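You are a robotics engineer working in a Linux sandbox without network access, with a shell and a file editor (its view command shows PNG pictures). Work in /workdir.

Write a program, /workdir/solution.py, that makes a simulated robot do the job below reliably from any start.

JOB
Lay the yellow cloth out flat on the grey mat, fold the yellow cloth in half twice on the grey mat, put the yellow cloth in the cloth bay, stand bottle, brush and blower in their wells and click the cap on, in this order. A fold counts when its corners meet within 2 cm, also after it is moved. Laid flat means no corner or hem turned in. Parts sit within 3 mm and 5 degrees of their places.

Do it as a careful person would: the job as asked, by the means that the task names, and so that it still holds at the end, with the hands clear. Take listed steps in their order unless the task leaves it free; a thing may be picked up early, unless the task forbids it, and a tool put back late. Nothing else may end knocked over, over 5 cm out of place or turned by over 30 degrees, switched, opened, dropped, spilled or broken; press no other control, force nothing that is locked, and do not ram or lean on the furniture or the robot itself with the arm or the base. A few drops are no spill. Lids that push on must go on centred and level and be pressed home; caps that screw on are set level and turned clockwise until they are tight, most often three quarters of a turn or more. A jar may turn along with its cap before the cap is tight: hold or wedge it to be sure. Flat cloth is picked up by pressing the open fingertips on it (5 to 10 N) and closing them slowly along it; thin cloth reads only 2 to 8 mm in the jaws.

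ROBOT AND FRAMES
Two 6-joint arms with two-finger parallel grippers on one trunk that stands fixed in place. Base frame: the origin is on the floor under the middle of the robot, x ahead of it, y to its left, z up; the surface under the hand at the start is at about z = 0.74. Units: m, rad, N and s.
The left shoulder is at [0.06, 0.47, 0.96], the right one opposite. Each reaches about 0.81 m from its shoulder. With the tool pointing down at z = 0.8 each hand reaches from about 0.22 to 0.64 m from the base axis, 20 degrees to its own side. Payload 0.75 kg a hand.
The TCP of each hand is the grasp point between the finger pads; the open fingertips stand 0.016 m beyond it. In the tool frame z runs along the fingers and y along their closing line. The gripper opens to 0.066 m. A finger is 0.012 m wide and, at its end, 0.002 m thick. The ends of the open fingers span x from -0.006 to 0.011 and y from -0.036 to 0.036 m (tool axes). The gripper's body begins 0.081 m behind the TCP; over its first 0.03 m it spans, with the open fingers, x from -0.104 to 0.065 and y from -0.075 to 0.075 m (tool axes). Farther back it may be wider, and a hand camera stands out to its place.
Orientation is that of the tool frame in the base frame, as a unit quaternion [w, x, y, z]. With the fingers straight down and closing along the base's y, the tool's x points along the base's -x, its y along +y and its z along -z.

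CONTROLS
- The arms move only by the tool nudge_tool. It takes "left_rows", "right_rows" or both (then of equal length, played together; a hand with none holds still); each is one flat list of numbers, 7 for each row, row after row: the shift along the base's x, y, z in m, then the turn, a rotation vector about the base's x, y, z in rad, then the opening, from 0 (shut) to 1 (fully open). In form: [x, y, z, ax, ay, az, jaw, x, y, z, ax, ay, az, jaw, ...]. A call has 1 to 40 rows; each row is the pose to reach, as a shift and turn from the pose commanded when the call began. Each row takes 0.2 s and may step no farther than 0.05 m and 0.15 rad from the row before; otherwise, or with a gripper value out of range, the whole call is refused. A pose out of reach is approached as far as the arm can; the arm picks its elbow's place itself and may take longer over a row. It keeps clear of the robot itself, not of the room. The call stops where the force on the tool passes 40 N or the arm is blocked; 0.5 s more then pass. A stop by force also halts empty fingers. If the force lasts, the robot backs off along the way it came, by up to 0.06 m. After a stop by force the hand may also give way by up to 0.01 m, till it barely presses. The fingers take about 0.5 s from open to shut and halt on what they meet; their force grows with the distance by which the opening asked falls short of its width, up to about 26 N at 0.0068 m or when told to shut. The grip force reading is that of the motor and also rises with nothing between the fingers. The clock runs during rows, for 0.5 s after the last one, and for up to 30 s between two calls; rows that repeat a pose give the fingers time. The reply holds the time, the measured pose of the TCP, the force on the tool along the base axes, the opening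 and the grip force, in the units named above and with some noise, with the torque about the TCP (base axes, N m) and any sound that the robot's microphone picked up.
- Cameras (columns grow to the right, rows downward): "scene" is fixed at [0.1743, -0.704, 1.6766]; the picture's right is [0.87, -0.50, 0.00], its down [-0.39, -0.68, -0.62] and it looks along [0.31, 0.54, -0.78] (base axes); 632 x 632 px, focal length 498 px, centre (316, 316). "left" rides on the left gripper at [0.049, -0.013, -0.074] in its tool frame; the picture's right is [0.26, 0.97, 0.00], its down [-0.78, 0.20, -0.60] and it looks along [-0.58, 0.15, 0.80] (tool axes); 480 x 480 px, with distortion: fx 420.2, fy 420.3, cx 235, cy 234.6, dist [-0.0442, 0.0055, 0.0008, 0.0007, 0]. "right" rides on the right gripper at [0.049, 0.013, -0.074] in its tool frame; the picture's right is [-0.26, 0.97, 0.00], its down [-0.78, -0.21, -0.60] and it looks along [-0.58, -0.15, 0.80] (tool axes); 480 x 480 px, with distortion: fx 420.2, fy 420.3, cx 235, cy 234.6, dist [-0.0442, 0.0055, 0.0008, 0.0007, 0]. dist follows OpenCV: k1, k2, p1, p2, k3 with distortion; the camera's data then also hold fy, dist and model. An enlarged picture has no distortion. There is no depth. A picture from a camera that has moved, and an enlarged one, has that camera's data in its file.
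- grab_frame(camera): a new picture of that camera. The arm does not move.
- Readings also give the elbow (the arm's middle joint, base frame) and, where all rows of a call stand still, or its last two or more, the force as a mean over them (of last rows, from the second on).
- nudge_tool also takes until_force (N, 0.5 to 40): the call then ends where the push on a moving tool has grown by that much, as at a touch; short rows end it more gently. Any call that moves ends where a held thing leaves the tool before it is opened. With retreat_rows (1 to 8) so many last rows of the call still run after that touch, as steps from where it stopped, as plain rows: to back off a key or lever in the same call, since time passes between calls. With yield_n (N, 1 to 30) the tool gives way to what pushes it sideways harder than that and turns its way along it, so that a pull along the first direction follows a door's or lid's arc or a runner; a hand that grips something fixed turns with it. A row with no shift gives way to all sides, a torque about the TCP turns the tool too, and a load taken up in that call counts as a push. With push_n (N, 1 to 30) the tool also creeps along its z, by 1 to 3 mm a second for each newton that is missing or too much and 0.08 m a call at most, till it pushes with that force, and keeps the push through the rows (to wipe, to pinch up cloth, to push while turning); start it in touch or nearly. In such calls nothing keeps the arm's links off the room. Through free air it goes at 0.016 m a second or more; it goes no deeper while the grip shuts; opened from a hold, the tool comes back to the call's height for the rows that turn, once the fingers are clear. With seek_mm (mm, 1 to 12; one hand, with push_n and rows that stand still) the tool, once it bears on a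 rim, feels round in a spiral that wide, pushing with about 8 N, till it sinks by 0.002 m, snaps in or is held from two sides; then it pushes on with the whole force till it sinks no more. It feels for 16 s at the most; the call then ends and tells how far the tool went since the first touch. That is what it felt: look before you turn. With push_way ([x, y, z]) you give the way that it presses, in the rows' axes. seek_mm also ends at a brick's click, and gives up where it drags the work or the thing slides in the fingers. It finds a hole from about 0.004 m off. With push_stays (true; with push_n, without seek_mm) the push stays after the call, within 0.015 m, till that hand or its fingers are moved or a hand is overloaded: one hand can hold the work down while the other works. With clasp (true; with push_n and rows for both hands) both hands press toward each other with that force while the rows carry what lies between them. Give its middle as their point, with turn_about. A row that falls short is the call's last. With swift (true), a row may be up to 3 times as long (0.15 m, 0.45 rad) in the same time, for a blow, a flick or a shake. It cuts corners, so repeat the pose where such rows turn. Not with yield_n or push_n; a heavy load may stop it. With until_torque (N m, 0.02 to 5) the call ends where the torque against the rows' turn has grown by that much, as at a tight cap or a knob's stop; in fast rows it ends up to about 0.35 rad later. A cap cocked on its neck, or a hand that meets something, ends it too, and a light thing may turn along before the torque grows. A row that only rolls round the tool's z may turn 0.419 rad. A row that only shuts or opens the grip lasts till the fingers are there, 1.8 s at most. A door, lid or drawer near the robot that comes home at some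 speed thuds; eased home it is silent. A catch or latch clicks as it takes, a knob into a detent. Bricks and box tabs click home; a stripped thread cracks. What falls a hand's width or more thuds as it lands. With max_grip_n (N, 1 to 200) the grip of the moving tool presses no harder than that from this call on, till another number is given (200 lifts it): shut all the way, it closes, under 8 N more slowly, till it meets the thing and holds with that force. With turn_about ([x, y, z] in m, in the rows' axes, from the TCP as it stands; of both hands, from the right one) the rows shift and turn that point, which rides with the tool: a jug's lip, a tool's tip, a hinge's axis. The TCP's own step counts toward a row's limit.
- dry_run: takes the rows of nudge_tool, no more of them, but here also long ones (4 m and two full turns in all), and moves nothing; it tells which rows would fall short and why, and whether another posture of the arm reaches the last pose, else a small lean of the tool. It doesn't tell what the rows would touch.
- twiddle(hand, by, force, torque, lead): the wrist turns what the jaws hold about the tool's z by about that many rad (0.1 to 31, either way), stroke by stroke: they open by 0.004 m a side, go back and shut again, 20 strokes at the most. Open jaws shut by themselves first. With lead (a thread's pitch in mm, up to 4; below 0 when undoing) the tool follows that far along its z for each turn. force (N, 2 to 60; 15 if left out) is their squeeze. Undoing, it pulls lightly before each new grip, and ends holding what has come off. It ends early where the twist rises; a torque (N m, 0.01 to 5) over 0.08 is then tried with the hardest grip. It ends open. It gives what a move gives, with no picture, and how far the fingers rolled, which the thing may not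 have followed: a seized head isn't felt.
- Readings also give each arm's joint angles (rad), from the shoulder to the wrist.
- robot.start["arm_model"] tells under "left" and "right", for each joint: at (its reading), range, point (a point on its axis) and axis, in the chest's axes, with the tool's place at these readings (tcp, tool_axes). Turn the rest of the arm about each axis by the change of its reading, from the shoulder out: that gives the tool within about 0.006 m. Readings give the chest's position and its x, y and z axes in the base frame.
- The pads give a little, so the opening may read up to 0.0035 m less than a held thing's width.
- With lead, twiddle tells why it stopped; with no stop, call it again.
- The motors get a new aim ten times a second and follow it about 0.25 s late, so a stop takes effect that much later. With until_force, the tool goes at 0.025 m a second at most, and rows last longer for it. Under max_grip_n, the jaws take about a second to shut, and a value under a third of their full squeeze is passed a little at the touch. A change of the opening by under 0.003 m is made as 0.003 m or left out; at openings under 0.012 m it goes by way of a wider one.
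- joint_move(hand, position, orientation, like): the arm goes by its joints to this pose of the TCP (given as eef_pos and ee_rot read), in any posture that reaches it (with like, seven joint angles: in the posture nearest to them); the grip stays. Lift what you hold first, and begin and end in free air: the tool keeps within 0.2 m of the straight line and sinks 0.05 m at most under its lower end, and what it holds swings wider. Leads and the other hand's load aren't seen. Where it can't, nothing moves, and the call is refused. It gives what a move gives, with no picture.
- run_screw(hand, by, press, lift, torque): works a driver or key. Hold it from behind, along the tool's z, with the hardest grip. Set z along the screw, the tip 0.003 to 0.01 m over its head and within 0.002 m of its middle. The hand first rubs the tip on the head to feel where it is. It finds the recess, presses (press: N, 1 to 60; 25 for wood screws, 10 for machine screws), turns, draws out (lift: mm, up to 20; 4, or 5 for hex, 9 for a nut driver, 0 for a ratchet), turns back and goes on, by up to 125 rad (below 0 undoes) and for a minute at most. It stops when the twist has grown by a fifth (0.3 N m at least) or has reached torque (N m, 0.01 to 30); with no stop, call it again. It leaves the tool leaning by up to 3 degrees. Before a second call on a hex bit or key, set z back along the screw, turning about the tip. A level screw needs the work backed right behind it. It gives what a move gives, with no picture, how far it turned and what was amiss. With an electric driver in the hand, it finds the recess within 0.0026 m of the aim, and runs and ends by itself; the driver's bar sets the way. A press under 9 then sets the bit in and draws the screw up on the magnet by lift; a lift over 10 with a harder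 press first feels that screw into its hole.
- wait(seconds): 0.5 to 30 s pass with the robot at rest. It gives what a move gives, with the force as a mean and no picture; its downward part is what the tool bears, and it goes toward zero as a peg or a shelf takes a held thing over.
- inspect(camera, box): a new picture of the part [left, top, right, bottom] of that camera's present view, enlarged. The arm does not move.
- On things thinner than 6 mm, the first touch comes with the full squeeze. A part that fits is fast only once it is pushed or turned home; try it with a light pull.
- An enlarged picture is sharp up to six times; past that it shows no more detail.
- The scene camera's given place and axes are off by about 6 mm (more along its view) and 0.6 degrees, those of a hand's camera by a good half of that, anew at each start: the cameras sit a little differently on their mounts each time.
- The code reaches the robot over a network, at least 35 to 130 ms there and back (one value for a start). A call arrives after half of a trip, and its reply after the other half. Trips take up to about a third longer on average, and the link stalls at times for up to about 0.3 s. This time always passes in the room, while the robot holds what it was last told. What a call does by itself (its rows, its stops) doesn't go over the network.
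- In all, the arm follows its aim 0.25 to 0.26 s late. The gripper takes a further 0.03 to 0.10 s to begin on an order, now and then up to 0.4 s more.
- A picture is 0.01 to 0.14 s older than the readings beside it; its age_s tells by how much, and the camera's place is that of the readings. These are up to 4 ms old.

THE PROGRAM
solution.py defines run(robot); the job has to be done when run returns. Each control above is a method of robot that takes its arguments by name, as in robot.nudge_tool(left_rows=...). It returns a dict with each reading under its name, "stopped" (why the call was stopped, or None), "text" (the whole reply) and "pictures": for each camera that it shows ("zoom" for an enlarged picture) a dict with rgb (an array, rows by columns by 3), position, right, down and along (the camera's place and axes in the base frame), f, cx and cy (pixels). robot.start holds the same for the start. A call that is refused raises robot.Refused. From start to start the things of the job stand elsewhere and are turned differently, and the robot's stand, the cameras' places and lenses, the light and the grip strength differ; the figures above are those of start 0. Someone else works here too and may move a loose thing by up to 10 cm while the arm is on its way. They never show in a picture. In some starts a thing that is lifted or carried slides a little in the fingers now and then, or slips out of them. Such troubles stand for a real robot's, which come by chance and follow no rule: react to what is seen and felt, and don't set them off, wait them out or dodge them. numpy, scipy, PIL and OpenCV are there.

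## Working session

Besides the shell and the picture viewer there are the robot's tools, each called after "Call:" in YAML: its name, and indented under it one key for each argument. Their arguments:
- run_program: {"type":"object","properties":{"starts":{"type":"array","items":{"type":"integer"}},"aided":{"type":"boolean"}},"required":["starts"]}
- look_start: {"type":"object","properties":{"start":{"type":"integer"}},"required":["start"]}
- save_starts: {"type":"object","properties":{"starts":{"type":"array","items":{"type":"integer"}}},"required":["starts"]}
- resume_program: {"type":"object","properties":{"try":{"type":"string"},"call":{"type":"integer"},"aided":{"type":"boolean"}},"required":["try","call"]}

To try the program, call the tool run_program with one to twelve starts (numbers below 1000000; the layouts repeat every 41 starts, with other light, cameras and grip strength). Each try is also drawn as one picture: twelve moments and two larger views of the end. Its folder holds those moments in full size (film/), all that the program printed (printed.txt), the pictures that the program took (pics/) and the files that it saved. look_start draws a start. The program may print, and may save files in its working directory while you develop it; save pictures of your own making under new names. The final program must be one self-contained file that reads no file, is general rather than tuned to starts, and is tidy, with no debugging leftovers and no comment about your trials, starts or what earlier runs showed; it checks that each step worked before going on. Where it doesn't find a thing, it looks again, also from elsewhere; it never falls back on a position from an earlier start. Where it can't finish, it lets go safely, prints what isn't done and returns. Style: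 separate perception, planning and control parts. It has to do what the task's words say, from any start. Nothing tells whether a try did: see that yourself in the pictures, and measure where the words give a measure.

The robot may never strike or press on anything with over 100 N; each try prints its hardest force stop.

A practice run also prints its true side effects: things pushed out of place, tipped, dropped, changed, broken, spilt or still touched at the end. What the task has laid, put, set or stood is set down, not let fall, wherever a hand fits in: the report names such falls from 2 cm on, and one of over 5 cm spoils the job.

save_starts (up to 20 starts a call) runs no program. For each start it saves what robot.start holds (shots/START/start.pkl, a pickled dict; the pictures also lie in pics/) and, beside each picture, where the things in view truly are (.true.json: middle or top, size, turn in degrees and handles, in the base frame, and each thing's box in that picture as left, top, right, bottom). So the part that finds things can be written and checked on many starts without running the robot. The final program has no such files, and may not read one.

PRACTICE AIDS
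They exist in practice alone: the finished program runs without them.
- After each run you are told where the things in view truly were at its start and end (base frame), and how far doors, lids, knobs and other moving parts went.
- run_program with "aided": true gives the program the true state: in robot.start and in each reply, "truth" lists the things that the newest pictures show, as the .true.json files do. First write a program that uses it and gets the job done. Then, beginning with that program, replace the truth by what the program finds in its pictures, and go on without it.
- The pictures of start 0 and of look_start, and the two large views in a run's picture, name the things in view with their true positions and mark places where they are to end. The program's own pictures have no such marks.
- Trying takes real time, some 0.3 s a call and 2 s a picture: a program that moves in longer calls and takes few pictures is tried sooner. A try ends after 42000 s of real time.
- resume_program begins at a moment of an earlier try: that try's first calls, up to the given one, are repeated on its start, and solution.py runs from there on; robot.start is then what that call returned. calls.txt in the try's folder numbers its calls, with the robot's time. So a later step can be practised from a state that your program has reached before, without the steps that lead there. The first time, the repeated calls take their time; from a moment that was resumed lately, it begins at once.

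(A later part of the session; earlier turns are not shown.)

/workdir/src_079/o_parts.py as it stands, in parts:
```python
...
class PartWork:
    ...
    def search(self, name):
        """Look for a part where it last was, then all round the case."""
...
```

```bash
cd /workdir/dev; python f1stage.py 078 079 | cut -c1-190; diff ../src_078/n_cloth.py ../src/n_cloth.py | grep -n "self.lay(\|ends = \|0.008 \* UP" | cut -c1-220; sed -n 1,200p devrun.py | grep -n "def \|hang\|carried" | cut -c1-200
```

```text
078_208 t 292 z[6,7,4,3]      |l pin 146  98 hang 147 133 y  7   7 laid 139 127 end -10 -13 |r pin 144 141 hang 132 130 y  6  19 laid 141 141 end  -9   1
078_212 t 428 z[1,1,11,5]     |l pin 147 140 hang 146 142 y  6  20 laid 139 142 end   2   3 |r pin 138 142 hang 131 128 y  5   8 laid 138 142 end   1   4
078_214 t 199 z[1,1,5,2]      |l pin 145 142 hang 146 144 y-11  16 laid 124 136 end  -6  13 |r pin 135 149 hang 139 140 y-17  -4 laid 124 144 end  -9  22
078_215 t 234 z[1,4,1,5]      |l pin 145 142 hang 145 144 y -1   9 laid 126 135 end  -1  10 |r pin 141 140 hang 135 129 y 14  12 laid 141 140 end   1   0
078_219 t 171 z[8,11,7,8]     |l pin 146 142 hang 147 145 y -2  16 laid 141 144 end  -4   4 |r pin 136 142 hang 138 126 y-18  13 laid 136 140 end  -3   5
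078_222 t 470 z[1,4,12,4]     |l pin 144 140 hang 142 143 y-10  19 laid 127 142 end   2  14 |r pin 134 143 hang 135 138 y -1  10 laid 137 142 end   0   6
078_229 t 154 z[2,5,4,5]      |l pin 133 133 hang 144 143 y -5  15 laid 119 143 end  11  23 |r pin 142 144 hang 141 131 y 10  14 laid 138 134 end   7  -3
078_231 t 173 z[1,5,14,8]     |l pin 143 122 hang 147 131 y  9  25 laid 134 119 end  -9 -12 |r pin 143 143 hang 136 130 y 13  16 laid 140 144 end  -5   4
078_242 t 337 z[4,1,12,7]     |l pin 145 142 hang 148 144 y -4  21 laid 125 140 end   2  15 |r pin 142 144 hang 137 133 y-11   5 laid 138 143 end   2   5
079_214 t 480 z[1,2,1,4]      |l pin 147 141 hang 148 146 y  2  10 laid 140 143 end   3   2 |r pin 138 146 hang 135 131 y-16   6 laid 138 144 end   1   6
079_217 t 159 z[8,8,5,4]      |l pin 146 142 hang 147 145 y -3   9 laid 123 141 end   6  18 |r pin 142 141 hang 138 132 y-24   9 laid 137 139 end   7   2
079_222 t 425 z[8,1,14,5]     |l pin 144 130 hang 142 134 y-18  16 laid 122 135 end  12  12 |r pin 139 146 hang 132 137 y -6  -3 laid 128 139 end   3  11
079_226 t 238 z[1,6,8,6]      |l pin 146 144 hang 147 142 y -1  18 laid 140 143 end  -2   3 |r pin 141 143 hang 137 129 y  3  16 laid 140 144 end   1   5
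079_239 t 576 z[3,5,1,2]      |l pin 146 138 hang 133 140 y -2   1 laid 108 140 end   7  32 |r pin 121 144 hang 135 128 y-18  20 laid 116 142 end   9  24
079_242 t 186 z[2,3,1,7]      |l pin 144 143 hang 148 147 y-10  10 laid 131 143 end   0  13 |r pin 139 144 hang 140 132 y-29   5 laid 140 141 end   3   1
079_246 t 216 z[1,4,1,5]      |l pin 145 137 hang 146 141 y-19   3 laid 122 135 end   2  12 |r pin 143 145 hang 138 133 y-20  10 laid 121 143 end   0  22
079_252 t 418 z[2,3,5,3]      |l pin 143 140 hang 144 143 y-16  14 laid 126 140 end  -2  14 |r pin 111 146 hang 121 146 y-38  27 laid 127 150 end  -7  23
079_259 t 210 z[1,5,8,8]      |l pin 145 141 hang 147 145 y-10  12 laid 123 137 end   5  14 |r pin 128 143 hang 128 132 y -3   8 laid 126 145 end  18  18
079_269 t 399 z[10,3,12,12]   |l pin 143 136 hang 142 140 y-28  -2 laid  72 100 end   9  29 |r pin 128 146 hang 122 130 y-53 -42 laid  82  94 end  -3  12
079_274 t 345 z[6,11,6,5]     |l pin 140 141 hang 143 144 y -3  15 laid 125 141 end   0  17 |r pin 144 140 hang 130 131 y  1  19 laid 141 139 end   1  -2
079_284 t 163 z[1,5,4,6]      |l pin 147 137 hang 145 140 y -2  20 laid 124 135 end   1  12 |r pin 134 141 hang 130 130 y  4   9 laid 123 141 end   4  18
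143:<         self.lay(ends, -LEFTWARD, 0.142, 0.175, 0.45, 1.0)
146:>         self.lay({**ends, "left": near.at(near.tip + [0.004, 0.05, 0.013])}, -LEFTWARD, 0.142, 0.175, 0.45, 1.0)
6:    def __init__(s,robot):
10:            def wrapf(f):
11:                def g(**k):
16:        def look2(rig,cam,box=None):
19:    def note(s,r):
26:    def trace(s,k,r):
29:    def p(s,*a): print('[%d %.0f]'%(s.n,s.clock),' '.join(map(str,a)).replace('np.float64','').replace('np.True_','True').replace('np.False_','False'),file=s.f,flush=True)
30:    def P(s,*a): s.p(*a); print('[%.0f]'%s.clock,*a)
31:    def mine(s,p): return s.rig.calibration.case(np.array(p)-np.r_[s.bay,0])
32:    def cloth(s):
34:    def wrap(s,cls,name,after=None,before=None):
36:        def g(self,*a,**k):
43:    def zoom(s,c,r=.3):
46:    def save(s):
56:def load_dev(run):
63:def dev_start(d,rig,parts=True):
68:def true_shape(C):
72:def watch_cloth(d):
73:    def state(): C,o=d.cloth(); return r3(C),o
74:    def held(w): 
77:    def after_outline(w,o,*a,**k):
86:    d.wrap(ClothWork,'carry',lambda w,r,*a,**k:d.p('carried',held(w),state()))
89:    def laid(w,r,*a,**k): d.p('ACT spread_once','OPP' if w.opposite else 'turned' if w.turned else '')
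96:    def logged(room,o,q,s): d.p('ACT unskew %.1f'%np.degrees(s)); return unskew(room,o,q,s)
101:    def hang(rig,r,*a,**k):
102:        if d.work.held: d.p('hang',held(d.work),state()); d.zoom(np.mean([rig.tip(h) for h in d.work.held],0)-.1*UP,.27)
103:    d.wrap(Rig,'wait',hang)
104:def misses(C):
107:def dev_resume(d,rig,run):
118:def watch_parts(d):
119:    def true(n):
122:    def err(part): c,tilt=true(part.name); return 'err',(np.round((part.middle-c)*1e4)/10).tolist(),'tilt',tilt,'seen',round(np.degrees(np.arccos(np.clip(part.axis[2],-1,1))),1)
124:    def case_err(w):
```

```bash
cd /workdir; cat src/e_parts.py | sed -n 1,353p
```

```text
# ======================================================================================================
# Perception: the parts
# ======================================================================================================
# Colours as their mean and spread, relative to the mat's grey.
PART_COLOURS = {"white": ((-0.03, -0.01, 0.62), (0.07, 0.05, 0.3)), "teal": ((-0.7, 0.17, 0.15), (0.18, 0.07, 0.6)),
                "red": ((0.95, -0.12, -0.6), (0.22, 0.09, 0.5)), "steel": ((-0.05, -0.05, 0.2), (0.17, 0.09, 0.6)),
                "bristle": ((0.08, -0.05, -0.4), (0.06, 0.05, 0.4)), "black": ((0.01, 0.0, -0.75), (0.05, 0.05, 0.45)),
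                "orange": ((0.62, -0.82, -0.05), (0.12, 0.22, 0.4))}
BACKDROPS = {"table": ((-0.17, 0.13, 0.3), (0.05, 0.045, 0.3)), "board": ((-0.31, -0.13, -0.1), (0.06, 0.05, 0.4)),
             "mat": ((0.0, 0.0, 0.0), (0.03, 0.03, 0.2)), "case": ((-0.12, 0.22, -0.35), (0.06, 0.06, 0.45)),
             "cloth": ((0.17, -0.95, 0.55), (0.1, 0.3, 0.4)), "floor": ((0.42, -0.14, 0.0), (0.14, 0.1, 0.4))}
KEY_COLOURS = {"bottle": ("teal", 0.048), "brush": ("red", 0.024), "blower": ("orange", 0.077), "cap": ("teal", 0.014)}  # with heights
LEAST_MATCH = {"bottle": 0.42, "brush": 0.3, "blower": 0.3, "cap": 0.35}
# How freely a part's pose may change in a fit: shifts along its own axes, and turns about them.
STANDING_PLAY = np.array([0.02, 0.02, 0.0007, 0.008, 0.008, 1e-4])
LYING_PLAY = np.array([0.001, 0.02, 0.02, 0.4, 0.015, 1e-4])
GRIPPED_PLAY = np.array([0.003, 0.001, 0.0002, 0.006, 0.006, 1e-4])
CARRIED_PLAY = np.array([0.0003, 0.0005, 0.0006, 0.006, 0.02, 1e-4])
SEATED_PLAY = np.array([0.0007, 0.0007, 0.008, 0.025, 0.025, 1e-4])


def support_height(case, point, radius):
    """The height of what bears a thing of this radius at this point."""
    local = at_height(case.inv()(point), 0.0)[None]
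    levels = ((BLOCK_BOX, CASE_TOP, 0.0), (CASE_BOX, BAY_FLOOR, 0.0), (BOARD_BOX, BOARD_TOP, 0.6 * radius))
    return next((top for box, top, overhang in levels if box_distance(local, box, top)[0] < overhang), TABLE)


class Part:
    """A part with its pose: the origin is the middle of its foot, and z runs to its top."""

    def __init__(self, name, pose):
        self.name, self.pose, self.axis = name, pose, pose.r[:, 2]
        self.heights, self.radii, self.colours = (np.array(column) for column in zip(*PROFILES[name]))
        self.length, self.radius = self.heights[-1], self.radii.max()
        self.middle = pose([0, 0, self.length / 2])
        self.upright, self.lying = self.axis[2] > 0.9, abs(self.axis[2]) < 0.5
        self.bottom = (pose.p[2] + self.heights * self.axis[2] - self.radii * norm(self.axis[:2]))[:3].min()

    @staticmethod
    def resting(name, case, point, yaw=None):
        """Standing with its foot at a point, or lying with its middle there and its top to the bearing `yaw`."""
        part = Part(name, Pose(point, np.eye(3)))
        floor = support_height(case, point, part.radius)
        if yaw is None:
            return Part(name, Pose(at_height(point, floor), np.eye(3)))
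        turn = rot_z(yaw) @ rot_y(np.pi / 2)
        return Part(name, Pose(at_height(point, floor + part.radii[1]) - part.length / 2 * turn[:, 2], turn))

    def reversed(self):
        return Part(self.name, self.pose @ Pose([0, 0, self.length], np.diag([1.0, -1, -1])))

    def distance(self, points):
        local = self.pose.inv()(points)
        beyond = np.column_stack([norm(local[:, :2]) - self.radius, np.abs(local[:, 2] - self.length / 2) - self.length / 2])
        return norm(np.maximum(beyond, 0)) + np.minimum(beyond.max(1), 0)

    def hull(self):
        """Points on its surface, in its own frame."""
        heights = np.linspace(0.002, self.length, 2 + int(self.length / 0.02))
        return np.vstack([circle(0, 0, np.interp(height, self.heights, self.radii), height, 8) for height in heights])

    def rings(self, count=24):
        return np.array([circle(0, 0, radius, height, count) for height, radius in zip(self.heights, self.radii)])

    def draw(self, view, corner, shape, scale=1.0):
        """An image of the index of the band that is seen, else -1, from the pixel `corner` on; and the order of drawing."""
        pixels = ((view.project(self.pose(self.rings())) - corner) * scale).astype(np.float32)
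        order = np.argsort(-np.abs((self.heights[1:] + self.heights[:-1]) / 2 - self.pose.inv()(view.pose.p)[2]))
        image = np.zeros(shape, np.uint8)
        for band in order:
            fill(image, cv2.convexHull(pixels[band:band + 2].reshape(-1, 2))[:, 0], int(band) + 1)
        return image.astype(int) - 1, order

    def edges(self, view):
        """Its visible edges: points and directions in its own frame, and the colours on their two sides."""
        eye, rings, lines = self.pose.inv()(view.pose.p), self.rings(40), []
        for k, ring in enumerate(rings):
            lines.append((ring, np.roll(ring, -1, 0) - np.roll(ring, 1, 0), k - 1, k))
        for k, (rise, widening) in enumerate(zip(np.diff(self.heights), np.diff(self.radii))):
            cosine = (self.radii[k] + widening / rise * (eye[2] - self.heights[k])) / norm(eye[:2])
            for side in (1, -1) if rise > 0.004 and abs(cosine) < 1 else ():
                out = heading(bearing(eye) + side * np.arccos(cosine))
                ends = self.radii[k:k + 2, None] * out + self.heights[k:k + 2, None] * UP
                limb = np.linspace(*ends, int(rise / 0.0015) + 2)[1:-1]
                lines.append((limb, np.tile(ends[1] - ends[0], (len(limb), 1)), k, k))
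        points, tangents = (np.vstack([line[column] for line in lines]) for column in (0, 1))
        owners = np.vstack([np.tile(line[2:], (len(line[0]), 1)) for line in lines])
        pixels, normals = view.edge_normals(self.pose(points), tangents @ self.pose.r.T)
        inside = view.shows(self.pose(points), 4)
        bands, order = self.draw(view, np.zeros(2), view.size[::-1])
        sides = np.column_stack([bands[tuple(np.round(pixels[inside] + s * 1.6 * normals[inside]).astype(int).T[::-1])] for s in (-1, 1)])
        front = sides[np.arange(len(sides)), np.append(np.argsort(order), -1)[sides].argmax(1)]
        colours = self.colours[sides]
        seen = (owners[inside] == front[:, None]).any(1) & (colours[:, 0] != colours[:, 1])
        return points[inside][seen], tangents[inside][seen], colours[seen]


def mat_grey(views, calibration):
    """By camera: the colour that the mat has in its pictures."""
    ground = calibration.mat(ground_grid([-0.15, -0.15], (11, 11), 0.03, TABLE))
    samples = {}
    for view in views:
        colours, clear = top_view(view, ground, calibration.arm)
        samples.setdefault(view.camera, []).extend(colours[clear & (np.abs(colours[..., :2]).max(-1) < 0.2)])
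    return {camera: np.median(found, 0) if len(found) > 10 else np.array([0, 0, 4.7]) for camera, found in samples.items()}


def light_excess(colours):
    """How much lighter than usual the table and the board are around each pixel."""
    small, sums = colours[::8, ::8], 0.0
    for mean, spread in (BACKDROPS["table"], BACKDROPS["board"]):
        weight = np.exp(-0.5 * (((small - mean) / spread)[..., :2] ** 2).sum(-1))
        sums = sums + cv2.GaussianBlur(np.dstack([weight * (small[..., 2] - mean[2]), weight]), (0, 0), 8)
    return cv2.resize(sums[..., 0] / (sums[..., 1] + 0.05), colours.shape[1::-1])


class Sight:
    """A picture as the chance of each part's colour at each pixel. `clear`: where nothing known is in front."""

    def __init__(self, view, calibration, others=()):
        self.view = view
        self.colours = view.colours() - calibration.grey[view.camera].astype(np.float32)
        self.colours[..., 2] -= np.maximum(light_excess(self.colours), 0)
        fits = {name: np.exp(-0.5 * (((self.colours - np.float32(mean)) / np.float32(spread)) ** 2).sum(-1))
                for name, (mean, spread) in {**PART_COLOURS, **BACKDROPS}.items()}
        backdrop = sum(fits[name] for name in BACKDROPS) + 0.02
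        self.chance = {name: fits[name] / (fits[name] + backdrop) for name in PART_COLOURS}
        self.chance["orange"][(view.rgb[..., 0] > 245) & (self.colours[..., 1] < -0.15)] = 0.8  # burnt out by the light
        self.bare = (fits["table"] + fits["board"]) / backdrop
        self.clear = ~robot_mask(view, calibration.arm)
        for part in others:
            self.hide(part)

    def hide(self, part):
        if self.view.shows(part.middle, -150):
            covered = part.draw(self.view, np.zeros(2), self.clear.shape)[0] >= 0
            self.clear &= cv2.dilate(covered.astype(np.uint8), np.ones((5, 5), np.uint8)) == 0

    def blobs(self, colour):
        """The middles of the largest patches of a colour."""
        mask = cv2.morphologyEx(((self.chance[colour] > 0.6) & self.clear).astype(np.uint8), cv2.MORPH_CLOSE, np.ones((5, 5), np.uint8))
        _, _, stats, middles = cv2.connectedComponentsWithStats(mask)
        return [middles[k] for k in 1 + np.argsort(-stats[1:, cv2.CC_STAT_AREA])[:4] if stats[k, cv2.CC_STAT_AREA] > 12]

    def match(self, part, colours=None):
        """How well the picture shows the part there, up to 1, and how much its word counts."""
        view = self.view
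        if not view.shows(part.middle, -20):
            return 0.0, 0.0
        step = 0.0015 * view.focal[0] / norm(part.middle - view.pose.p)  # pixels between samples
        outline = view.project(part.pose(part.hull()))
        corner = outline.min(0) - 5 * step
        shape = np.minimum((outline.max(0) - corner) / step + 6, 150).astype(int)[::-1]
        bands = part.draw(view, corner, shape, 1 / step)[0]
        pixels = corner + step * np.stack(np.indices(shape)[::-1], -1)
        clear = sample(self.clear.astype(np.uint8), pixels, 0) > 0
        around = (cv2.dilate((bands >= 0).astype(np.uint8), np.ones((7, 7), np.uint8)) > 0) & (bands < 0) & clear
        scores, weights = [], []
        for colour in colours or set(part.colours[:-1]):
            own = np.isin(bands, np.flatnonzero(part.colours == colour)) & clear
            if own.any():
                chance = sample(self.chance[colour], pixels, 0)
                spill = chance[around].sum() / max(own.sum(), around.sum() / 2) if colour == KEY_COLOURS[part.name][0] else 0
                scores.append(chance[own].mean() - min(spill, 1))
                weights.append(np.sqrt(own.sum()))
        if not scores:
            return 0.0, 0.0
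        return np.average(scores, weights=weights), clear[bands >= 0].mean() * min(step / 2, 1.5)


def match(sights, part):
    scores, weights = np.transpose([sight.match(part) for sight in sights])
    return scores @ weights / (weights.sum() + 0.15)


def climb(sights, part, moves):
    """Try moves (shift, turn about the middle) in the part's own frame, in ever smaller steps, while it matches better."""
    best, middle = match(sights, part), Pose([0, 0, part.length / 2], np.eye(3))
    for size in (1.0, 0.5, 0.25):
        for _ in range(4):
            before = best
            for move in np.vstack([moves, -np.array(moves)]) * size:
                moved = Part(part.name, part.pose @ middle @ Pose(move[:3], rot_exp(move[3:])) @ middle.inv())
                best, part = max((best, part), (match(sights, moved), moved), key=lambda option: option[0])
            if best == before:
                break
    return best, part


def fit_edges(sights, part, play, pivot=0.0):
    """Fit the part's edges to those in the pictures, within the given play about a height on its axis; or None."""
    start, errors = part.pose.shifted(pivot * part.axis), np.zeros(6)

    def placed(by):
        return start @ Pose(by[:3], rot_exp(by[3:])) @ Pose(-pivot * UP, np.eye(3))
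    for reach in (0.003, 0.0015, 0.0008):
        part, found = Part(part.name, placed(errors)), []
        for sight in sights:
            view = sight.view
            points, tangents, colours = part.edges(view)
            if len(points) < 8:
                continue
            pixels, normals = view.edge_normals(part.pose(points), tangents @ part.pose.r.T)
            size = view.focal[0] / norm(part.middle - view.pose.p)
            offsets = np.arange(-max(reach * size, 1.5) - 3, max(reach * size, 1.5) + 3.1, 0.5)
            lines = pixels[:, None] + offsets[:, None] * normals[:, None]
            level = sum(sample(sight.chance[colour], lines, 0) * ((colours[:, 1:] == colour) * 1.0 - (colours[:, :1] == colour))
                        for colour in set(part.colours[:-1]))
            rise = ndimage.correlate1d(level, np.r_[[-1] * 6, 0, [1] * 6] / 6)[:, 6:-6]
            best = rise.argmax(1)
            pixels = view.sharpen(pixels + offsets[6:-6][best][:, None] * normals, normals)
            good = (rise.max(1) > 0.3) & (sample(sight.clear.astype(np.uint8), lines, 0).min(1) > 0)
            found.append((view, points[good], view.sharpen(pixels, normals)[good], normals[good], size))
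        if sum(len(entry[1]) for entry in found) < 15:
            return None
        for _ in range(4):
            residuals, slopes = numeric_jacobian(lambda by: np.concatenate([
                ((view.project(placed(errors + by)(points)) - pixels) * normals).sum(1) / (0.6 + size * reach / 5)
                for view, points, pixels, normals, size in found]), 6)
            trust = 0.2 / (1 + residuals ** 2)
            errors -= np.linalg.solve(slopes.T @ (trust[:, None] * slopes) + np.diag(play ** -2.0),
                                      slopes.T @ (trust * residuals) + errors / play ** 2)
    return Part(part.name, placed(errors))


def locate_part(name, sights, room, expected=None):
    """The part as it stands or lies somewhere on the table; None if the pictures do not show it."""
    case, (colour, height) = room.case, KEY_COLOURS[name]
    lying = Part.resting(name, case, case.p, 0.0)
    options = [] if expected is None else [expected]
    for sight in sights:
        for pixel in sight.blobs(colour):
            guesses = [Part.resting(name, case, sight.view.on_plane(pixel, BOARD_TOP + height))]
            point = sight.view.on_plane(pixel, TABLE + lying.radius)
            guesses += [Part.resting(name, case, point + (lying.length / 2 - height) * heading(yaw), yaw)
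                        for yaw in np.arange(0, np.pi if name == "cap" else 2 * np.pi, np.pi / 8)]
            guesses = [part for part in guesses if room.on_table(part.middle)]
            options += [part for part in guesses[:1] if part.upright] + sorted(guesses[1:], key=lambda part: -sight.match(part)[0])[:1]
    options = sorted(((match(sights, part), part) for part in options), key=lambda option: -option[0])
    finalists = [part for lies in (False, True) for part in islice((part for score, part in options if score > 0.1 and part.lying == lies), 1)]
    shift, turn = 0.006 * np.eye(6)[:3], 0.2 * np.eye(6)[3]
    results = [climb(sights, part, [shift[1], shift[2], turn] if part.lying else shift[:2]) for part in finalists]
    score, part = max(results, key=lambda option: option[0], default=(0, None))
    if score < LEAST_MATCH[name]:
        return None
    if part.lying or part.upright:
        rests = Part.resting(name, case, *((part.middle, bearing(part.axis)) if part.lying else (part.pose.p,)))
        part = max(part, rests, key=lambda option: match(sights, option) + 0.02 * (option is rests))
    return fit_edges(sights, part, LYING_PLAY if part.lying else STANDING_PLAY) or part


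def follow_part(sights, part):
    """A resting part, measured anew; None if it is not within a few millimetres of where it was."""
    shift, turn = 0.004 * np.eye(6)[:3], 0.1 * np.eye(6)[3]
    score, moved = climb(sights, part, [shift[1], shift[2], turn] if part.lying else shift[:2])
    if score < LEAST_MATCH[part.name] - 0.05 or norm(moved.middle - part.middle) > 0.012:
        return None
    return fit_edges(sights, moved, LYING_PLAY if part.lying else STANDING_PLAY) or moved


def held_part(sight, part, tool, lifted):
    """A part in the fingers, measured anew. Once it is lifted, it may have slid along its axis and turned between the pads."""
    sight.clear[:] = True
    turn = np.column_stack([np.cross(tool.r[:, 1], part.axis), tool.r[:, 1], part.axis])
    options = [(sight.match(slid, set(part.colours[:-1]) - {"black"})[0] - 0.05 * (abs(slide) > 0.001), slid)
               for slide in (np.r_[-0.044:-0.003:0.002, 0, 0.004:0.013:0.002] if lifted else [0])
               for slid in [Part(part.name, Pose(part.pose.p + slide * part.axis, turn))]]
    score, best = max(options, key=lambda option: option[0])
    play = CARRIED_PLAY if lifted else GRIPPED_PLAY
    if lifted and abs(part.axis @ UP) < 0.9:
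        return part
    return (fit_edges([sight], best, play, best.pose.inv()(tool.p)[2]) if score > 0.25 else None) or part


def follow_case(sight, case, reach=0.004):
    """The case is loose: its frame as the edges of its block and wells now show it; None if they are not there."""
    view, colours, errors = sight.view, sight.view.colours(), np.zeros(3)
    size = view.focal[0] / norm(case([0.128, 0, CASE_TOP]) - view.pose.p)
    play = np.array([reach, reach, 4 * reach])

    def placed(by):
        return case @ Pose([0.128 + by[0], by[1], 0], rot_z(by[2])) @ Pose([-0.128, 0, 0], np.eye(3))
    for pixels_off in np.maximum(reach * size * np.array([1, 0.6, 0.3, 0]), 2):
        points, tangents, expected, weights, _ = fixture_edges(view, view.pose, {"case": placed(errors)}, 2.5)
        pixels, normals = view.edge_normals(points, tangents)
        pixels, found = find_steps(colours, pixels, normals, expected, pixels_off)
        shown = (weights == 1) & (sample(sight.clear.astype(np.uint8), pixels, 0) > 0)
        found &= shown
        if found.sum() < max(15, 0.3 * shown.sum()):
            return None
        local, pixels, normals = placed(errors).inv()(points[found]), view.sharpen(pixels, normals)[found], normals[found]
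        for _ in range(3):
            residuals, slopes = numeric_jacobian(lambda by: ((view.project(placed(errors + by)(local)) - pixels) * normals).sum(1), 3)
            trust = 0.3 / (max(0.6, pixels_off / 5) ** 2 + residuals ** 2)
            errors -= np.linalg.solve(slopes.T @ (trust[:, None] * slopes) + np.diag(play ** -2.0),
                                      slopes.T @ (trust * residuals) + errors / play ** 2)
    return placed(errors)


def locate_case(sight, case):
    """The case's frame wherever around `case` the picture shows the light block in its dark rim; or None."""
    cell, corner = 0.003, np.array([-0.07, -0.3])
    pixels = sight.view.project(case(ground_grid(corner, (130, 200), cell, CASE_TOP)))
    red, blue, light = sample(sight.colours, pixels).transpose(2, 0, 1)
    block = ((np.hypot(red, blue) < 0.1) & (light > 0)) - 0.3
    block *= sample(sight.clear.astype(np.uint8), pixels, 0)
    local, best = ground_grid(-cell * np.array([33, 42]), (67, 85), cell, CASE_TOP), (0.3, None)
    for yaw in np.radians(np.arange(-36, 37, 3)):
        points = (local @ rot_z(yaw) + [0.128, 0, 0]).reshape(-1, 3)
        off_block = box_distance(points, BLOCK_BOX, 1.0)
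        in_well = np.min([norm(points[:, :2] - [x, y]) - radius for x, y, radius in WELLS.values()], 0) < 0
        pattern = np.where(in_well, -1.0, np.where(off_block <= 0, 1.0, -1.0 * (off_block < 0.012))).reshape(local.shape[:2])
        scores = cv2.matchTemplate(block.astype(np.float32), pattern.astype(np.float32), cv2.TM_CCORR) / (pattern > 0).sum()
        if scores.max() > best[0]:
            middle = corner + cell * (np.array(np.unravel_index(scores.argmax(), scores.shape)) + [33, 42])
            best = (scores.max(), case @ Pose(at_height(middle, 0.0), rot_z(yaw)) @ Pose([-0.128, 0, 0], np.eye(3)))
    return best[1] and follow_case(sight, best[1], 0.008)


def is_bare(sights, points):
    """Whether the pictures show nothing but table or board at these points, as far as they show them."""
    for sight in sights:
        pixels = sight.view.project(points)
        seen = sight.view.shows(points, 2) & (sample(sight.clear.astype(np.uint8), pixels, 0) > 0)
        points = points[~(seen & (sample(sight.bare, pixels, 0) > 0.25))]
    return len(points) < 3


def end_darkness(sights, cap):
    """For the cap's foot and its top: how much darker than its side that end looks, or NaN if it is not seen."""
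    sums, weights = np.zeros(2), np.zeros(2)
    for sight, end in product(sights, (0, 1)):
        view, height = sight.view, end * cap.length
        eye = cap.pose.inv()(view.pose.p) - height * UP
        side = [cap.radius * heading(bearing(eye) + angle) + z * UP for angle in (-0.7, 0, 0.7) for z in (0.008, 0.014, 0.02)]
        pixels = view.project(cap.pose(np.vstack([circle(0, 0, 0.004, height, 8), side])))
        facing = unit(eye)[2] * (1 if end else -1)
        if facing > 0.25 and view.shows(cap.middle, 20) and sample(sight.clear.astype(np.uint8), pixels, 0).all():
            light, weight = sample(sight.colours, pixels)[:, 2], (facing / norm(eye)) ** 2
            sums[end] += weight * (np.median(light[8:]) - np.median(light[:8]))
            weights[end] += weight
    return sums / np.where(weights > 0.4, weights, np.nan)


def right_way_round(sights, cap, case):
    """The cap with its open end as its foot. An end that is not seen counts as half dark."""
    foot, top = end_darkness(sights, cap)
    if not cap.lying:
        hollow = np.nanmax([foot, top, 0.0]) > 0.5
        return cap.reversed() if hollow == cap.upright else cap
    inward = 0.1 * np.sign(cap.axis @ (cap.middle - case.p))
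    return cap if np.nan_to_num(foot, nan=0.75) + inward > np.nan_to_num(top, nan=0.75) else cap.reversed()
```

```bash
cd /workdir; cat src/l_plan_parts.py; sed -n 1,58p src/a_head.py | grep -n "PROFILES" -A14 | head -40; sed -n 118,150p dev/devrun.py | cut -c1-330
```

```text
# ======================================================================================================
# Planning: moving the parts
# ======================================================================================================
# How far from its foot a part is gripped: from straight over its top, and from the side.
GRIP_HEIGHTS = {"bottle": (0.034, 0.042), "brush": (0.03, 0.036), "blower": (0.03, 0.03), "cap": (0.008, 0.015)}
# Lower than this over its seat, a part has passed the rim of its well, and the cap the bottle's collar.
PAST_THE_RIM = {"bottle": 0.012, "brush": 0.012, "blower": 0.012, "cap": 0.008}
LIFT = 0.04  # from where a part is let down
CARRY = 0.072  # how high it travels: clear of the case even if it slides down in the fingers
SPINS = np.arange(0, 2 * np.pi, np.pi / 12)


class Grip:
    """The right hand's fingers on both sides of a part. They point to its foot, but for `pitch` from the direction `side`."""

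    def __init__(self, part, side, pitch, flip=1):
        along, across = -np.cos(pitch) * part.axis - np.sin(pitch) * side, flip * np.cross(part.axis, side)
        turn = np.column_stack([np.cross(across, along), across, along])
        self.part, self.side, self.pitch, self.flip = part, side, pitch, flip
        self.opening = 2 * part.radius + 0.016
        point = part.pose([0, 0, GRIP_HEIGHTS[part.name][pitch > 0]])
        room_below = point[2] - part.bottom - (0.0035 if part.upright else 0.0015) - np.abs(turn[2, :2]) @ [0.0055, self.opening / 2]
        self.depth = min(0.018, room_below / -along[2]) if pitch > 0 else 0.0  # of the fingertips beyond the part's axis
        self.pose = Pose(point + self.depth * along - turn @ TIP, turn)
        self.reach = 0.055 if pitch > 0 else part.length - GRIP_HEIGHTS[part.name][0] + 0.015  # from where it is approached

    def backed(self, pose):
        return pose.shifted(-self.reach * pose.r[:, 2])

    def on(self, part):
        """The same grip on the part as it is now seen."""
        return Grip(part, unit(self.side - (self.side @ part.axis) * part.axis), self.pitch, self.flip)

    def cost(self, room, pose, joints):
        """How awkward it is to take hold or to let go with the tool there; None if it cannot be done."""
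        skip = (self.part.name,)
        q = room.admits("right", pose, self.opening, 0.002, joints, skip=skip)
        if q is None or any(room.admits("right", other, self.opening, 0.003, joints, skip=skip) is None
                            for other in (self.backed(pose), pose.towards(self.backed(pose), 0.5), pose.shifted(CARRY * UP))):
            return None
        tight = max(0, 1 - room.clearance("right", q, self.opening, skip) / 0.012)
        return 2 * tight + 0.15 * abs(q[3]) + 0.1 * abs(q[5]) + 2 * max(0, abs(q[5]) - 2.3, abs(q[3]) - 2.0) + 2 * max(0, 0.6 - q[4])


def grips_on(part, attitude, pitch):
    """The grips with which a part can be brought to stand ("up") or to lie ("down"); `pitch` is for one that stands."""
    if part.upright:
        return [Grip(part, heading(spin), pitch, flip) for spin in SPINS for flip in ((1, -1) if pitch else (1,))]
    if part.lying:
        sides = [rot_exp(roll * part.axis) @ unit(UP - part.axis[2] * part.axis) for roll in (0, 0.15, -0.15, 0.3, -0.3)]
        pitches = (0.8, 0.65, 0.95) if attitude == "up" else (1.57, 1.3, 1.85, 2.1)
        return [grip for how in product(sides, pitches, (1, -1)) for grip in [Grip(part, *how)] if grip.depth > 0.005]
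    return [Grip(part, heading(spin), 2.35, flip) for spin in SPINS[::2] for flip in (1, -1)] if attitude == "down" else []


def aligned(tool, held, place):
    """The tool's pose, turned as little as can be, that brings a part held at `held` (tool frame) to a place."""
    now = tool @ held
    swing = np.cross(now.r[:, 2], place.axis)
    turn = rot_exp(unit(swing) * np.arctan2(norm(swing), now.r[:, 2] @ place.axis)) @ now.r
    return Pose(place.pose.p, turn) @ held.inv()


def plan_move(room, joints, part, places, pitch=0.0):
    """The best grip, and the place (the first that will do) with the tool's pose there; or None."""
    grips = grips_on(part, "up" if places[0].upright else "down", pitch) if places else []
    grips = [(cost + abs(grip.pitch - grips[0].pitch) + 4 * abs(grip.pose.r[2, 1]), grip)
             for grip in grips for cost in [grip.cost(room, grip.pose, joints)] if cost is not None]
    for place in places:
        options = []
        for cost, grip in sorted(grips, key=lambda option: option[0])[:6 if pitch else 1 if part.upright else 3]:
            for side in map(heading, SPINS) if place.upright else [UP]:
                turn = Grip(place, side, grip.pitch, grip.flip).pose.r
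                pose = Pose(place.pose.p - turn @ grip.pose.inv()(part.pose.p), turn)
                more = grip.cost(room, pose, joints)
                if more is not None:
                    options.append((cost + more + 0.1 * grip.pose.gap(pose)[1], grip, place, pose))
        if options:
            return min(options, key=lambda option: option[0])[1:]
    return plan_move(room, joints, part, places, pitch + 0.2) if part.upright and pitch < 0.5 else None


def in_the_way(room, part):
    """Whether a part is where the cloth, or a hand that holds it, has to go."""
    points = part.pose(part.hull())
    margin = 0.08 if points[:, 2].max() > TABLE + 0.05 else 0.015
    return bool(box_distance(room.calibration.mat.inv()(points), (-MAT_HALF, MAT_HALF) * 2, 1.0).min() < margin
                or box_distance(room.case.inv()(points), (-0.1, 0.16, -0.1, 0.2), 1.0).min() < 0)


def parking_places(room, part, sights, yaws=(None,)):
    """Bare places beside the case for a part to stand at, or to lie at with these bearings; the best first."""
    case, options = room.case, []
    spots = [(-0.143, y) for y in np.arange(-0.105, 0.05, 0.015)] if yaws == (None,) else []
    for x, y in spots + list(product(np.arange(-0.16, 0.0, 0.025), (-0.175, -0.2, -0.225))):
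        for yaw in yaws:
            place = Part.resting(part.name, case, case([x, y, 0]), yaw)
            points = place.pose(place.hull())
            gap = min([other.distance(points).min() for other in room.parts.values() if other.name != part.name] + [0.05])
            on_board = place.bottom > TABLE + 0.004
            ground = at_height(np.vstack([points, circle(*place.middle[:2], 0.025, 0, 12)[:0 if on_board else 12]]), place.bottom)
            if (gap > 0.02 and not in_the_way(room, place) and is_bare(sights, ground)
                    and (on_board or box_distance(case.inv()(points), BOARD_BOX, 1.0).min() > 0.008)):
                options.append((0.3 * norm(place.middle - part.middle) - 3 * gap + max(0, x + 0.11) + 2 * max(0, 0.3 - place.middle[0]), place))
    return [place for _, place in sorted(options, key=lambda option: option[0])]


def seat_of(room, name):
    """The part as it sits when the job is done."""
    x, y, _ = WELLS["bottle" if name == "cap" else name]
    return Part(name, Pose(room.case([x, y, BAY_FLOOR + (CAP_SEAT if name == "cap" else 0)]), np.eye(3)))
38:PROFILES = {
39-    "bottle": [(0, 0.0148, "white"), (0.0015, 0.016, "white"), (0.03, 0.016, "teal"), (0.0665, 0.016, "white"),
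40-               (0.073, 0.016, "white"), (0.0792, 0.0128, "white"), (0.0793, 0.0092, "white"), (0.0913, 0.0092, "white"),
41-               (0.0914, 0.006, "white"), (0.098, 0.006, "white"), (0.1025, 0.003, None)],
42-    "brush": [(0, 0.0084, "red"), (0.0012, 0.0095, "red"), (0.0474, 0.0095, "steel"), (0.0576, 0.0089, "bristle"),
43-              (0.0785, 0.0118, "bristle"), (0.084, 0.008, None)],
44-    "blower": [(0, 0.018, "black"), (0.0025, 0.02, "black"), (0.044, 0.02, "black"), (0.056, 0.017, "black"),
45-               (0.066, 0.0067, "orange"), (0.076, 0.0043, "orange"), (0.1, 0.002, None)],
46-    "cap": [(0, 0.012, "teal"), (0.028, 0.012, None)]}
47-CAP_SEAT = 0.0792  # the height of the cap's rim on the bottle
48-
49-JAW_SPAN = 0.066
50-FIRM_PINCH = 0.0013  # the least opening at which a pinch holds the cloth safely
51-TIP = np.array([0.004, 0.0, 0.016])  # middle of the fingertips in the tool frame
52-# Outline of the open +y finger as its camera sees it: inner edge, tip, outer edge.
def watch_parts(d):
    def true(n):
        t=d.truth.get(FULL[n]); 
        return (d.mine(t['centre']),round(t['tilt'],1)) if t else (np.zeros(3),None)
    def err(part): c,tilt=true(part.name); return 'err',(np.round((part.middle-c)*1e4)/10).tolist(),'tilt',tilt,'seen',round(np.degrees(np.arccos(np.clip(part.axis[2],-1,1))),1)
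    d.perr=err
    def case_err(w):
        t=d.truth['cloth bay']; c=d.mine(t['top']); return r3((w.room.case.p-c)[:2]),r3((c-w.calibration.case.p)[:2])
    d.wrap(PartWork,'examine',lambda w,r,n:d.p('examined',n,r3(w.calibration.case.inv()(r.middle)[:2]),*err(r)))
    d.wrap(PartWork,'search',lambda w,r,n:d.P('searched',n,*err(r)))
    d.wrap(PartWork,'pick',lambda w,r,g:d.p('picked',g.part.name,'pitch',g.pitch,'opening',w.rig.opening['right'],w.rig.reply['right_grasp_force'],'held',r3(w.held.p)))
    d.wrap(PartWork,'look_in_hand',lambda w,r,p,lifted=True:d.p('in hand' if lifted else 'gripped','case',case_err(w),(np.round(w.held.p*1e4)/10).tolist(),*err(Part(p.name,w.rig.tool('right')@w.held))))
    d.wrap(PartWork,'let_go',lambda w,r,g:d.p('let go',g.part.name,r3(w.calibration.case.inv()(w.room.parts[g.part.name].pose.p))))
    d.wrap(PartWork,'sits',lambda w,r,n,*a:d.P('sits',n,r,'true',(np.round((true(n)[0]-seat_of(w.room,n).middle)*1e4)/10).tolist(),true(n)[1]))
    d.wrap(PartWork,'find_case',lambda w,r:d.p('case',case_err(w)))
    d.wrap(PartWork,'press_cap'); d.wrap(PartWork,'sink'); d.wrap(PartWork,'set_aside')
```

```bash
cd /workdir; grep -n "blower" runs/079_start259/log.txt | cut -c1-200 | sed -n 1,60p; sed -n 1,234p src/m_control.py | grep -n "def " 
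```

```text
102:[319 508] examined blower [-142, -117] err [0.1, -0.5, -0.1] tilt 0 seen 0.0
104:[328 520] picked blower pitch 0.0 opening 0.0333 5.3 held [2, 0, 44]
114:[369 560] let go blower [128, -59, 754]
115:[371 562] sits blower False true [17.4, -16.6, 7.0] 37
116:[373 565] examined blower [153, -84] err [9.9, -10.0, -40.9] tilt 37 seen 90.0
118:[377 570] examined blower [169, -71] err [25.6, 2.8, -40.7] tilt 37 seen 89.8
120:[381 575] examined blower [189, -70] err [46.1, 4.3, -40.3] tilt 37 seen 89.5
122:[385 581] examined blower [159, -71] err [16.1, 3.0, -35.7] tilt 37 seen 89.4
124:[389 586] examined blower [155, -78] err [12.3, -3.8, -36.6] tilt 37 seen 89.7
126:[393 592] examined blower [162, -72] err [18.7, 2.1, -40.4] tilt 37 seen 89.7
128:[397 597] examined blower [158, -71] err [14.8, 3.2, -36.7] tilt 37 seen 89.8
129:[397 597] seat raised Failed('the blower is not in its place')
130:[397 597] STOPPED the blower is not in its place
9:    def __init__(self, robot):
18:    def read(self, reply):
27:    def listen(self, reply):
31:    def arm(self, hand):
34:    def tool(self, hand):
37:    def tip(self, hand):
40:    def view(self, camera, picture):
46:    def look(self, camera, box=None):
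54:    def magnify(self, view, point):
59:    def wait(self, seconds):
62:    def bend(self, hand):
70:    def aim(self, hand, q):
74:    def timed(self, paths, speed):
90:    def play(self, tracks, jaws=None, **options):
117:    def send(self, rows, **options):
126:    def follow(self, paths, speed=0.2, hold=0, jaws=None, **options):
132:    def glide(self, poses, speed=0.15, **options):
143:    def shift(self, shifts, speed, jaws=None):
156:    def withdraw(self, hands, by=0.055):
161:    def route(self, goals):
180:    def travel(self, goals, speed=0.22, jaws=None, **options):
196:    def settle(self, poses, within=0.001, tries=4):
206:    def grip(self, jaws, rows=1, **options):
211:    def sight(self, targets, distance, **how):
221:    def look_from(self, goals):
226:    def learn(self, hand):
233:    def rest(self, *hands):
```

```bash
cd /workdir; sed -n 102,116p runs/079_start259/log.txt | cut -c1-200; grep -h "in hand" runs/07[5-9]_*/log.txt runs/06*/log.txt | python -c "
import sys,re,ast,numpy as np
E=[]
for l in sys.stdin:
    m=re.search(r'err (\[.*?\]) tilt (\S+)',l)
    if m and m[2]!='None': E.append(ast.literal_eval(m[1])+[float(m[2])])
E=np.array(E); print(len(E)); h=np.hypot(E[:,0],E[:,1]); print(np.percentile(h,[50,90,95,99]),np.percentile(abs(E[:,2]),[50,90,95,99]))
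"; sed -n 60,234p src/m_control.py
```

```text
[319 508] examined blower [-142, -117] err [0.1, -0.5, -0.1] tilt 0 seen 0.0
[327 518] gripped case ([1, -1], [-1, 0]) [2.3, 0.1, 44.4] err [2.3, -1.8, -0.3] tilt 0 seen 0.3
[328 520] picked blower pitch 0.0 opening 0.0333 5.3 held [2, 0, 44]
[330 523] in hand case ([0, 0], [-1, 0]) [1.2, -0.9, 50.0] err [1.3, -2.7, -4.7] tilt 0 seen 1.1
[332 525] in hand case ([0, 0], [-1, 0]) [1.0, -1.0, 50.0] err [0.6, -3.3, -5.0] tilt 1 seen 0.4
[339 531] in hand case ([0, 0], [-1, 0]) [3.3, -1.5, 49.5] err [-0.1, 0.2, -5.6] tilt 11 seen 1.8
[341 533] in hand case ([0, 0], [-1, 0]) [1.9, -1.5, 43.6] err [-0.4, 0.5, -0.6] tilt 11 seen 0.0
[348 539] in hand case ([0, 0], [-1, 0]) [1.4, -2.4, 43.9] err [-2.0, 2.2, -2.5] tilt 17 seen 1.1
[350 541] in hand case ([0, 0], [-1, 0]) [1.4, -2.3, 44.1] err [-2.1, 1.5, -2.1] tilt 18 seen 1.2
[357 547] in hand case ([0, 0], [-1, 0]) [1.9, -2.9, 43.9] err [-2.2, 3.9, -4.5] tilt 22 seen 0.4
[359 549] in hand case ([0, 0], [-1, 0]) [1.8, -2.5, 43.9] err [-2.3, 2.7, -6.6] tilt 19 seen 1.2
[367 556] in hand case ([0, -1], [-1, 1]) [1.8, -2.5, 43.9] err [-19.6, 17.9, 1.8] tilt 55 seen 0.3
[369 560] let go blower [128, -59, 754]
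[371 562] sits blower False true [17.4, -16.6, 7.0] 37
[373 565] examined blower [153, -84] err [9.9, -10.0, -40.9] tilt 37 seen 90.0
540
[ 0.78102497  2.04155963  2.66466268 10.1186797 ] [0.8   4.22  5.105 7.61 ]
        self.read(self.robot.wait(seconds=seconds))

    def bend(self, hand):
        """Take an arm out of its fully stretched posture, in which the tool cannot be steered: raise it, then let the forearm down."""
        for step in ([0, -0.45, 0, 0, 0, 0], [0, 0.06, 0.6, 0, -0.25, 0]):
            q = self.joints[hand] + step
            pose, angles = forward(hand, q), q * [SIDE[hand], 1, 1, SIDE[hand], 1, SIDE[hand]]
            self.read(self.robot.joint_move(hand=hand, position=pose.p.tolist(), like=np.insert(angles, 2, 0).tolist(),
                                            orientation=np.roll(Rotation.from_matrix(pose.r).as_quat(), 1).tolist()))

    def aim(self, hand, q):
        sag, friction = servo_lead(hand, q)
        return q + sag + self.LEAD * friction * self.slack[hand]

    def timed(self, paths, speed):
        """The paths at one point a row, eased in and out."""
        costs = []
        for hand, path in paths.items():
            poses = [forward(hand, q) for q in path]
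            gaps = np.array([a.gap(b) for a, b in zip(poses, poses[1:])])
            costs += [gaps[:, 0] / speed, gaps[:, 1] / min(0.65, 8 * speed), np.abs(np.diff(path, axis=0)).max(1) / 0.9]
        clock = np.r_[0, np.cumsum(np.max(costs, 0) / self.ROW_TIME + 1e-6)]
        ramp = 2.5 if speed > 0.06 else 1.0
        for count in range(1, 2000):
            pace = np.minimum(1, np.minimum(np.arange(count) + 1, count - np.arange(count)) / ramp)
            if pace.sum() >= clock[-1]:
                break
        places = np.interp(np.cumsum(pace) / pace.sum() * clock[-1], clock, np.arange(len(clock)))
        return {hand: resample(path, places) for hand, path in paths.items()}

    def play(self, tracks, jaws=None, **options):
        """Send the hands through joint readings, one a row. `jaws`: an opening for each row, by hand."""
        count = len(next(iter(tracks.values())))
        aims = {}
        for hand, track in tracks.items():
            last = self.joints[hand]
            aims[hand] = [np.r_[self.aim(hand, last), self.jaw[hand]]]
            for q, jaw in zip(track, (jaws or {}).get(hand, [self.jaw[hand]] * count)):
                self.slack[hand] = np.clip(self.slack[hand] + (q - last) / 0.0012, -1, 1)
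                aims[hand].append(np.r_[self.aim(hand, q), jaw])
                last = q
        places = [0.0]
        for k in range(count):
            gaps = np.array([forward(hand, rows[k]).gap(forward(hand, rows[k + 1])) for hand, rows in aims.items()])
            pieces = int((gaps / [self.ROW_SHIFT, self.ROW_TURN]).max()) + 1
            places += list(k + np.arange(1, pieces + 1) / pieces)
        aims = {hand: resample(rows, places) for hand, rows in aims.items()}
        for first in range(0, len(places) - 1, self.CALL_ROWS):
            rows = {}
            for hand, part in aims.items():
                origin = forward(hand, part[first])
                rows[hand] = [(pose.p - origin.p, rot_log(pose.r @ origin.r.T), row[6])
                              for row in part[first + 1:first + 1 + self.CALL_ROWS] for pose in [forward(hand, row)]]
            if self.send(rows, **options):
                break
        return self.reply["stopped"]

    def send(self, rows, **options):
        """One call with rows of (shift, turn, opening) by hand. Gives why it was stopped, or None."""
        flat = {hand + "_rows": [float(v) for shift, turn, jaw in part for v in (*shift, *turn, np.clip(jaw, 0, 1))]
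                for hand, part in rows.items()}
        self.read(self.robot.nudge_tool(**flat, **options))
        for hand, part in rows.items():
            self.jaw[hand] = float(part[-1][2])
        return self.reply["stopped"]

    def follow(self, paths, speed=0.2, hold=0, jaws=None, **options):
        """Follow paths together; `jaws` are openings taken up on the way."""
        tracks = {hand: np.vstack([track] + [track[-1]] * hold) for hand, track in self.timed(stretch_paths(paths), speed).items()}
        rows = {hand: [jaw] * len(tracks[hand]) for hand, jaw in (jaws or {}).items()}
        return self.play(tracks, rows, **options)

    def glide(self, poses, speed=0.15, **options):
        """Move along straight lines. `poses`: for each hand a list of the same length."""
        last, counts = {hand: self.tool(hand) for hand in poses}, []
        for stage in zip(*poses.values()):
            counts.append(max(steps_between(last[hand], pose) for hand, pose in zip(poses, stage)))
            last = dict(zip(poses, stage))
        paths = {hand: straight_path(self.arm(hand), self.joints[hand], way, counts) for hand, way in poses.items()}
        if any(path is None for path in paths.values()):
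            raise Failed("a pose is out of reach")
        return self.follow(paths, speed, **options)

    def shift(self, shifts, speed, jaws=None):
        """Shift each hand by the first of its shifts that it can reach; failing that, as far as the arm gets."""
        poses = {hand: next(([pose] for by in options for pose in [self.tool(hand).shifted(by)]
                             if straight_path(self.arm(hand), self.joints[hand], [pose]) is not None), None)
                 for hand, options in shifts.items()}
        try:
            if None not in poses.values():
                return self.glide(poses, speed, jaws=jaws)
        except Failed:
            pass
        return self.send({hand: [(t * options[0], LEVEL, (jaws or self.jaw)[hand]) for t in np.linspace(0.2, 1, 5)]
                          for hand, options in shifts.items()})

    def withdraw(self, hands, by=0.055):
        """Draw the hands back along their fingers, and towards their shoulders if reach demands it."""
        self.shift({hand: [by * (share * unit(at_height(SHOULDER[hand] - tool.p, 0)) - tool.r[:, 2]) for share in np.arange(0, 1.6, 0.2)]
                    for hand in hands for tool in [self.tool(hand)]}, 0.08)

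    def route(self, goals):
        """Stages of paths to the goals: both hands at once if they pass each other, else one after the other."""
        choices = [tee(free_paths(self.room, hand, self.joints[hand], goal, self.opening[hand], self.load[hand]), 1)[0]
                   for hand, goal in goals.items()]
        least = min(0.02, self.room.arms_apart(self.joints) - 0.003, self.room.arms_apart({**self.joints, **goals}) - 0.003)
        for count in (1, None):
            for paths in product(*(islice(copy(choice), count) for choice in choices)):
                paths = dict(zip(goals, paths))
                for groups in ([list(goals)], [[hand] for hand in goals], [[hand] for hand in reversed(goals)]):
                    joints, stages, gap = dict(self.joints), [], np.inf
                    for group in groups:
                        stages.append(stretch_paths({hand: paths[hand] for hand in group}))
                        for step in zip(*stages[-1].values()):
                            joints.update(zip(group, step))
                            gap = min(gap, self.room.arms_apart(joints))
                    if gap >= least:
                        return stages
        return None

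    def travel(self, goals, speed=0.22, jaws=None, **options):
        """Go to joint readings by a free way, if need be by way of the resting poses."""
        if not goals:
            return
        stages = self.route(goals)
        for hand in goals:
            detour = None if stages else self.route({hand: resting_joints(self.room, hand)})
            if detour:
                self.follow(detour[0], speed)
                stages = self.route(goals)
        if not stages:
            raise Failed("the arms have no free way")
        for stage in stages:
            if self.follow(stage, speed, jaws={hand: jaw for hand, jaw in (jaws or {}).items() if hand in stage}, **options):
                raise Failed("an arm was stopped on its way: " + self.reply["stopped"])

    def settle(self, poses, within=0.001, tries=4):
        """Correct the hands' poses in free air until they are there."""
        for _ in range(tries):
            goals = {hand: self.arm(hand).joints(pose, self.joints[hand]) for hand, pose in poses.items()
                     if np.dot(self.tool(hand).gap(pose), [1, 0.06]) > within}
            goals = {hand: np.array([q, q]) for hand, q in goals.items() if q is not None}
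            if not goals:
                break
            self.play(goals)

    def grip(self, jaws, rows=1, **options):
        """Bring the jaws to these openings, evenly over so many rows, with the arms still."""
        return self.send({hand: [(np.zeros(3), np.zeros(3), value) for value in np.linspace(self.jaw[hand], jaw, rows + 1)[1:]]
                          for hand, jaw in jaws.items()}, **options)

    def sight(self, targets, distance, **how):
        """Pictures of a target from each named hand."""
        goals = {}
        for hand, target in targets.items():
            others = {**self.joints, **goals} if goals or len(targets) == 1 else None
            goal = plan_view(self.room, hand, target, distance, others, load=self.load[hand], **how)
            if goal is not None:
                goals[hand] = goal
        return self.look_from(goals)

    def look_from(self, goals):
        """Take the hands to these joint readings, and a picture from each."""
        self.travel(goals, hold=1, jaws={hand: 1.0 for hand in goals if self.load[hand] is None})
        return [self.learn(hand) for hand in goals]

    def learn(self, hand):
        """A picture from a hand. As long as the case is untouched, it also improves the calibration."""
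        view = self.look(hand)
        if self.room.pushed_case is None:
            self.calibration.add(view)
        return view

    def rest(self, *hands):
        self.travel({hand: resting_joints(self.room, hand) for hand in hands})
```

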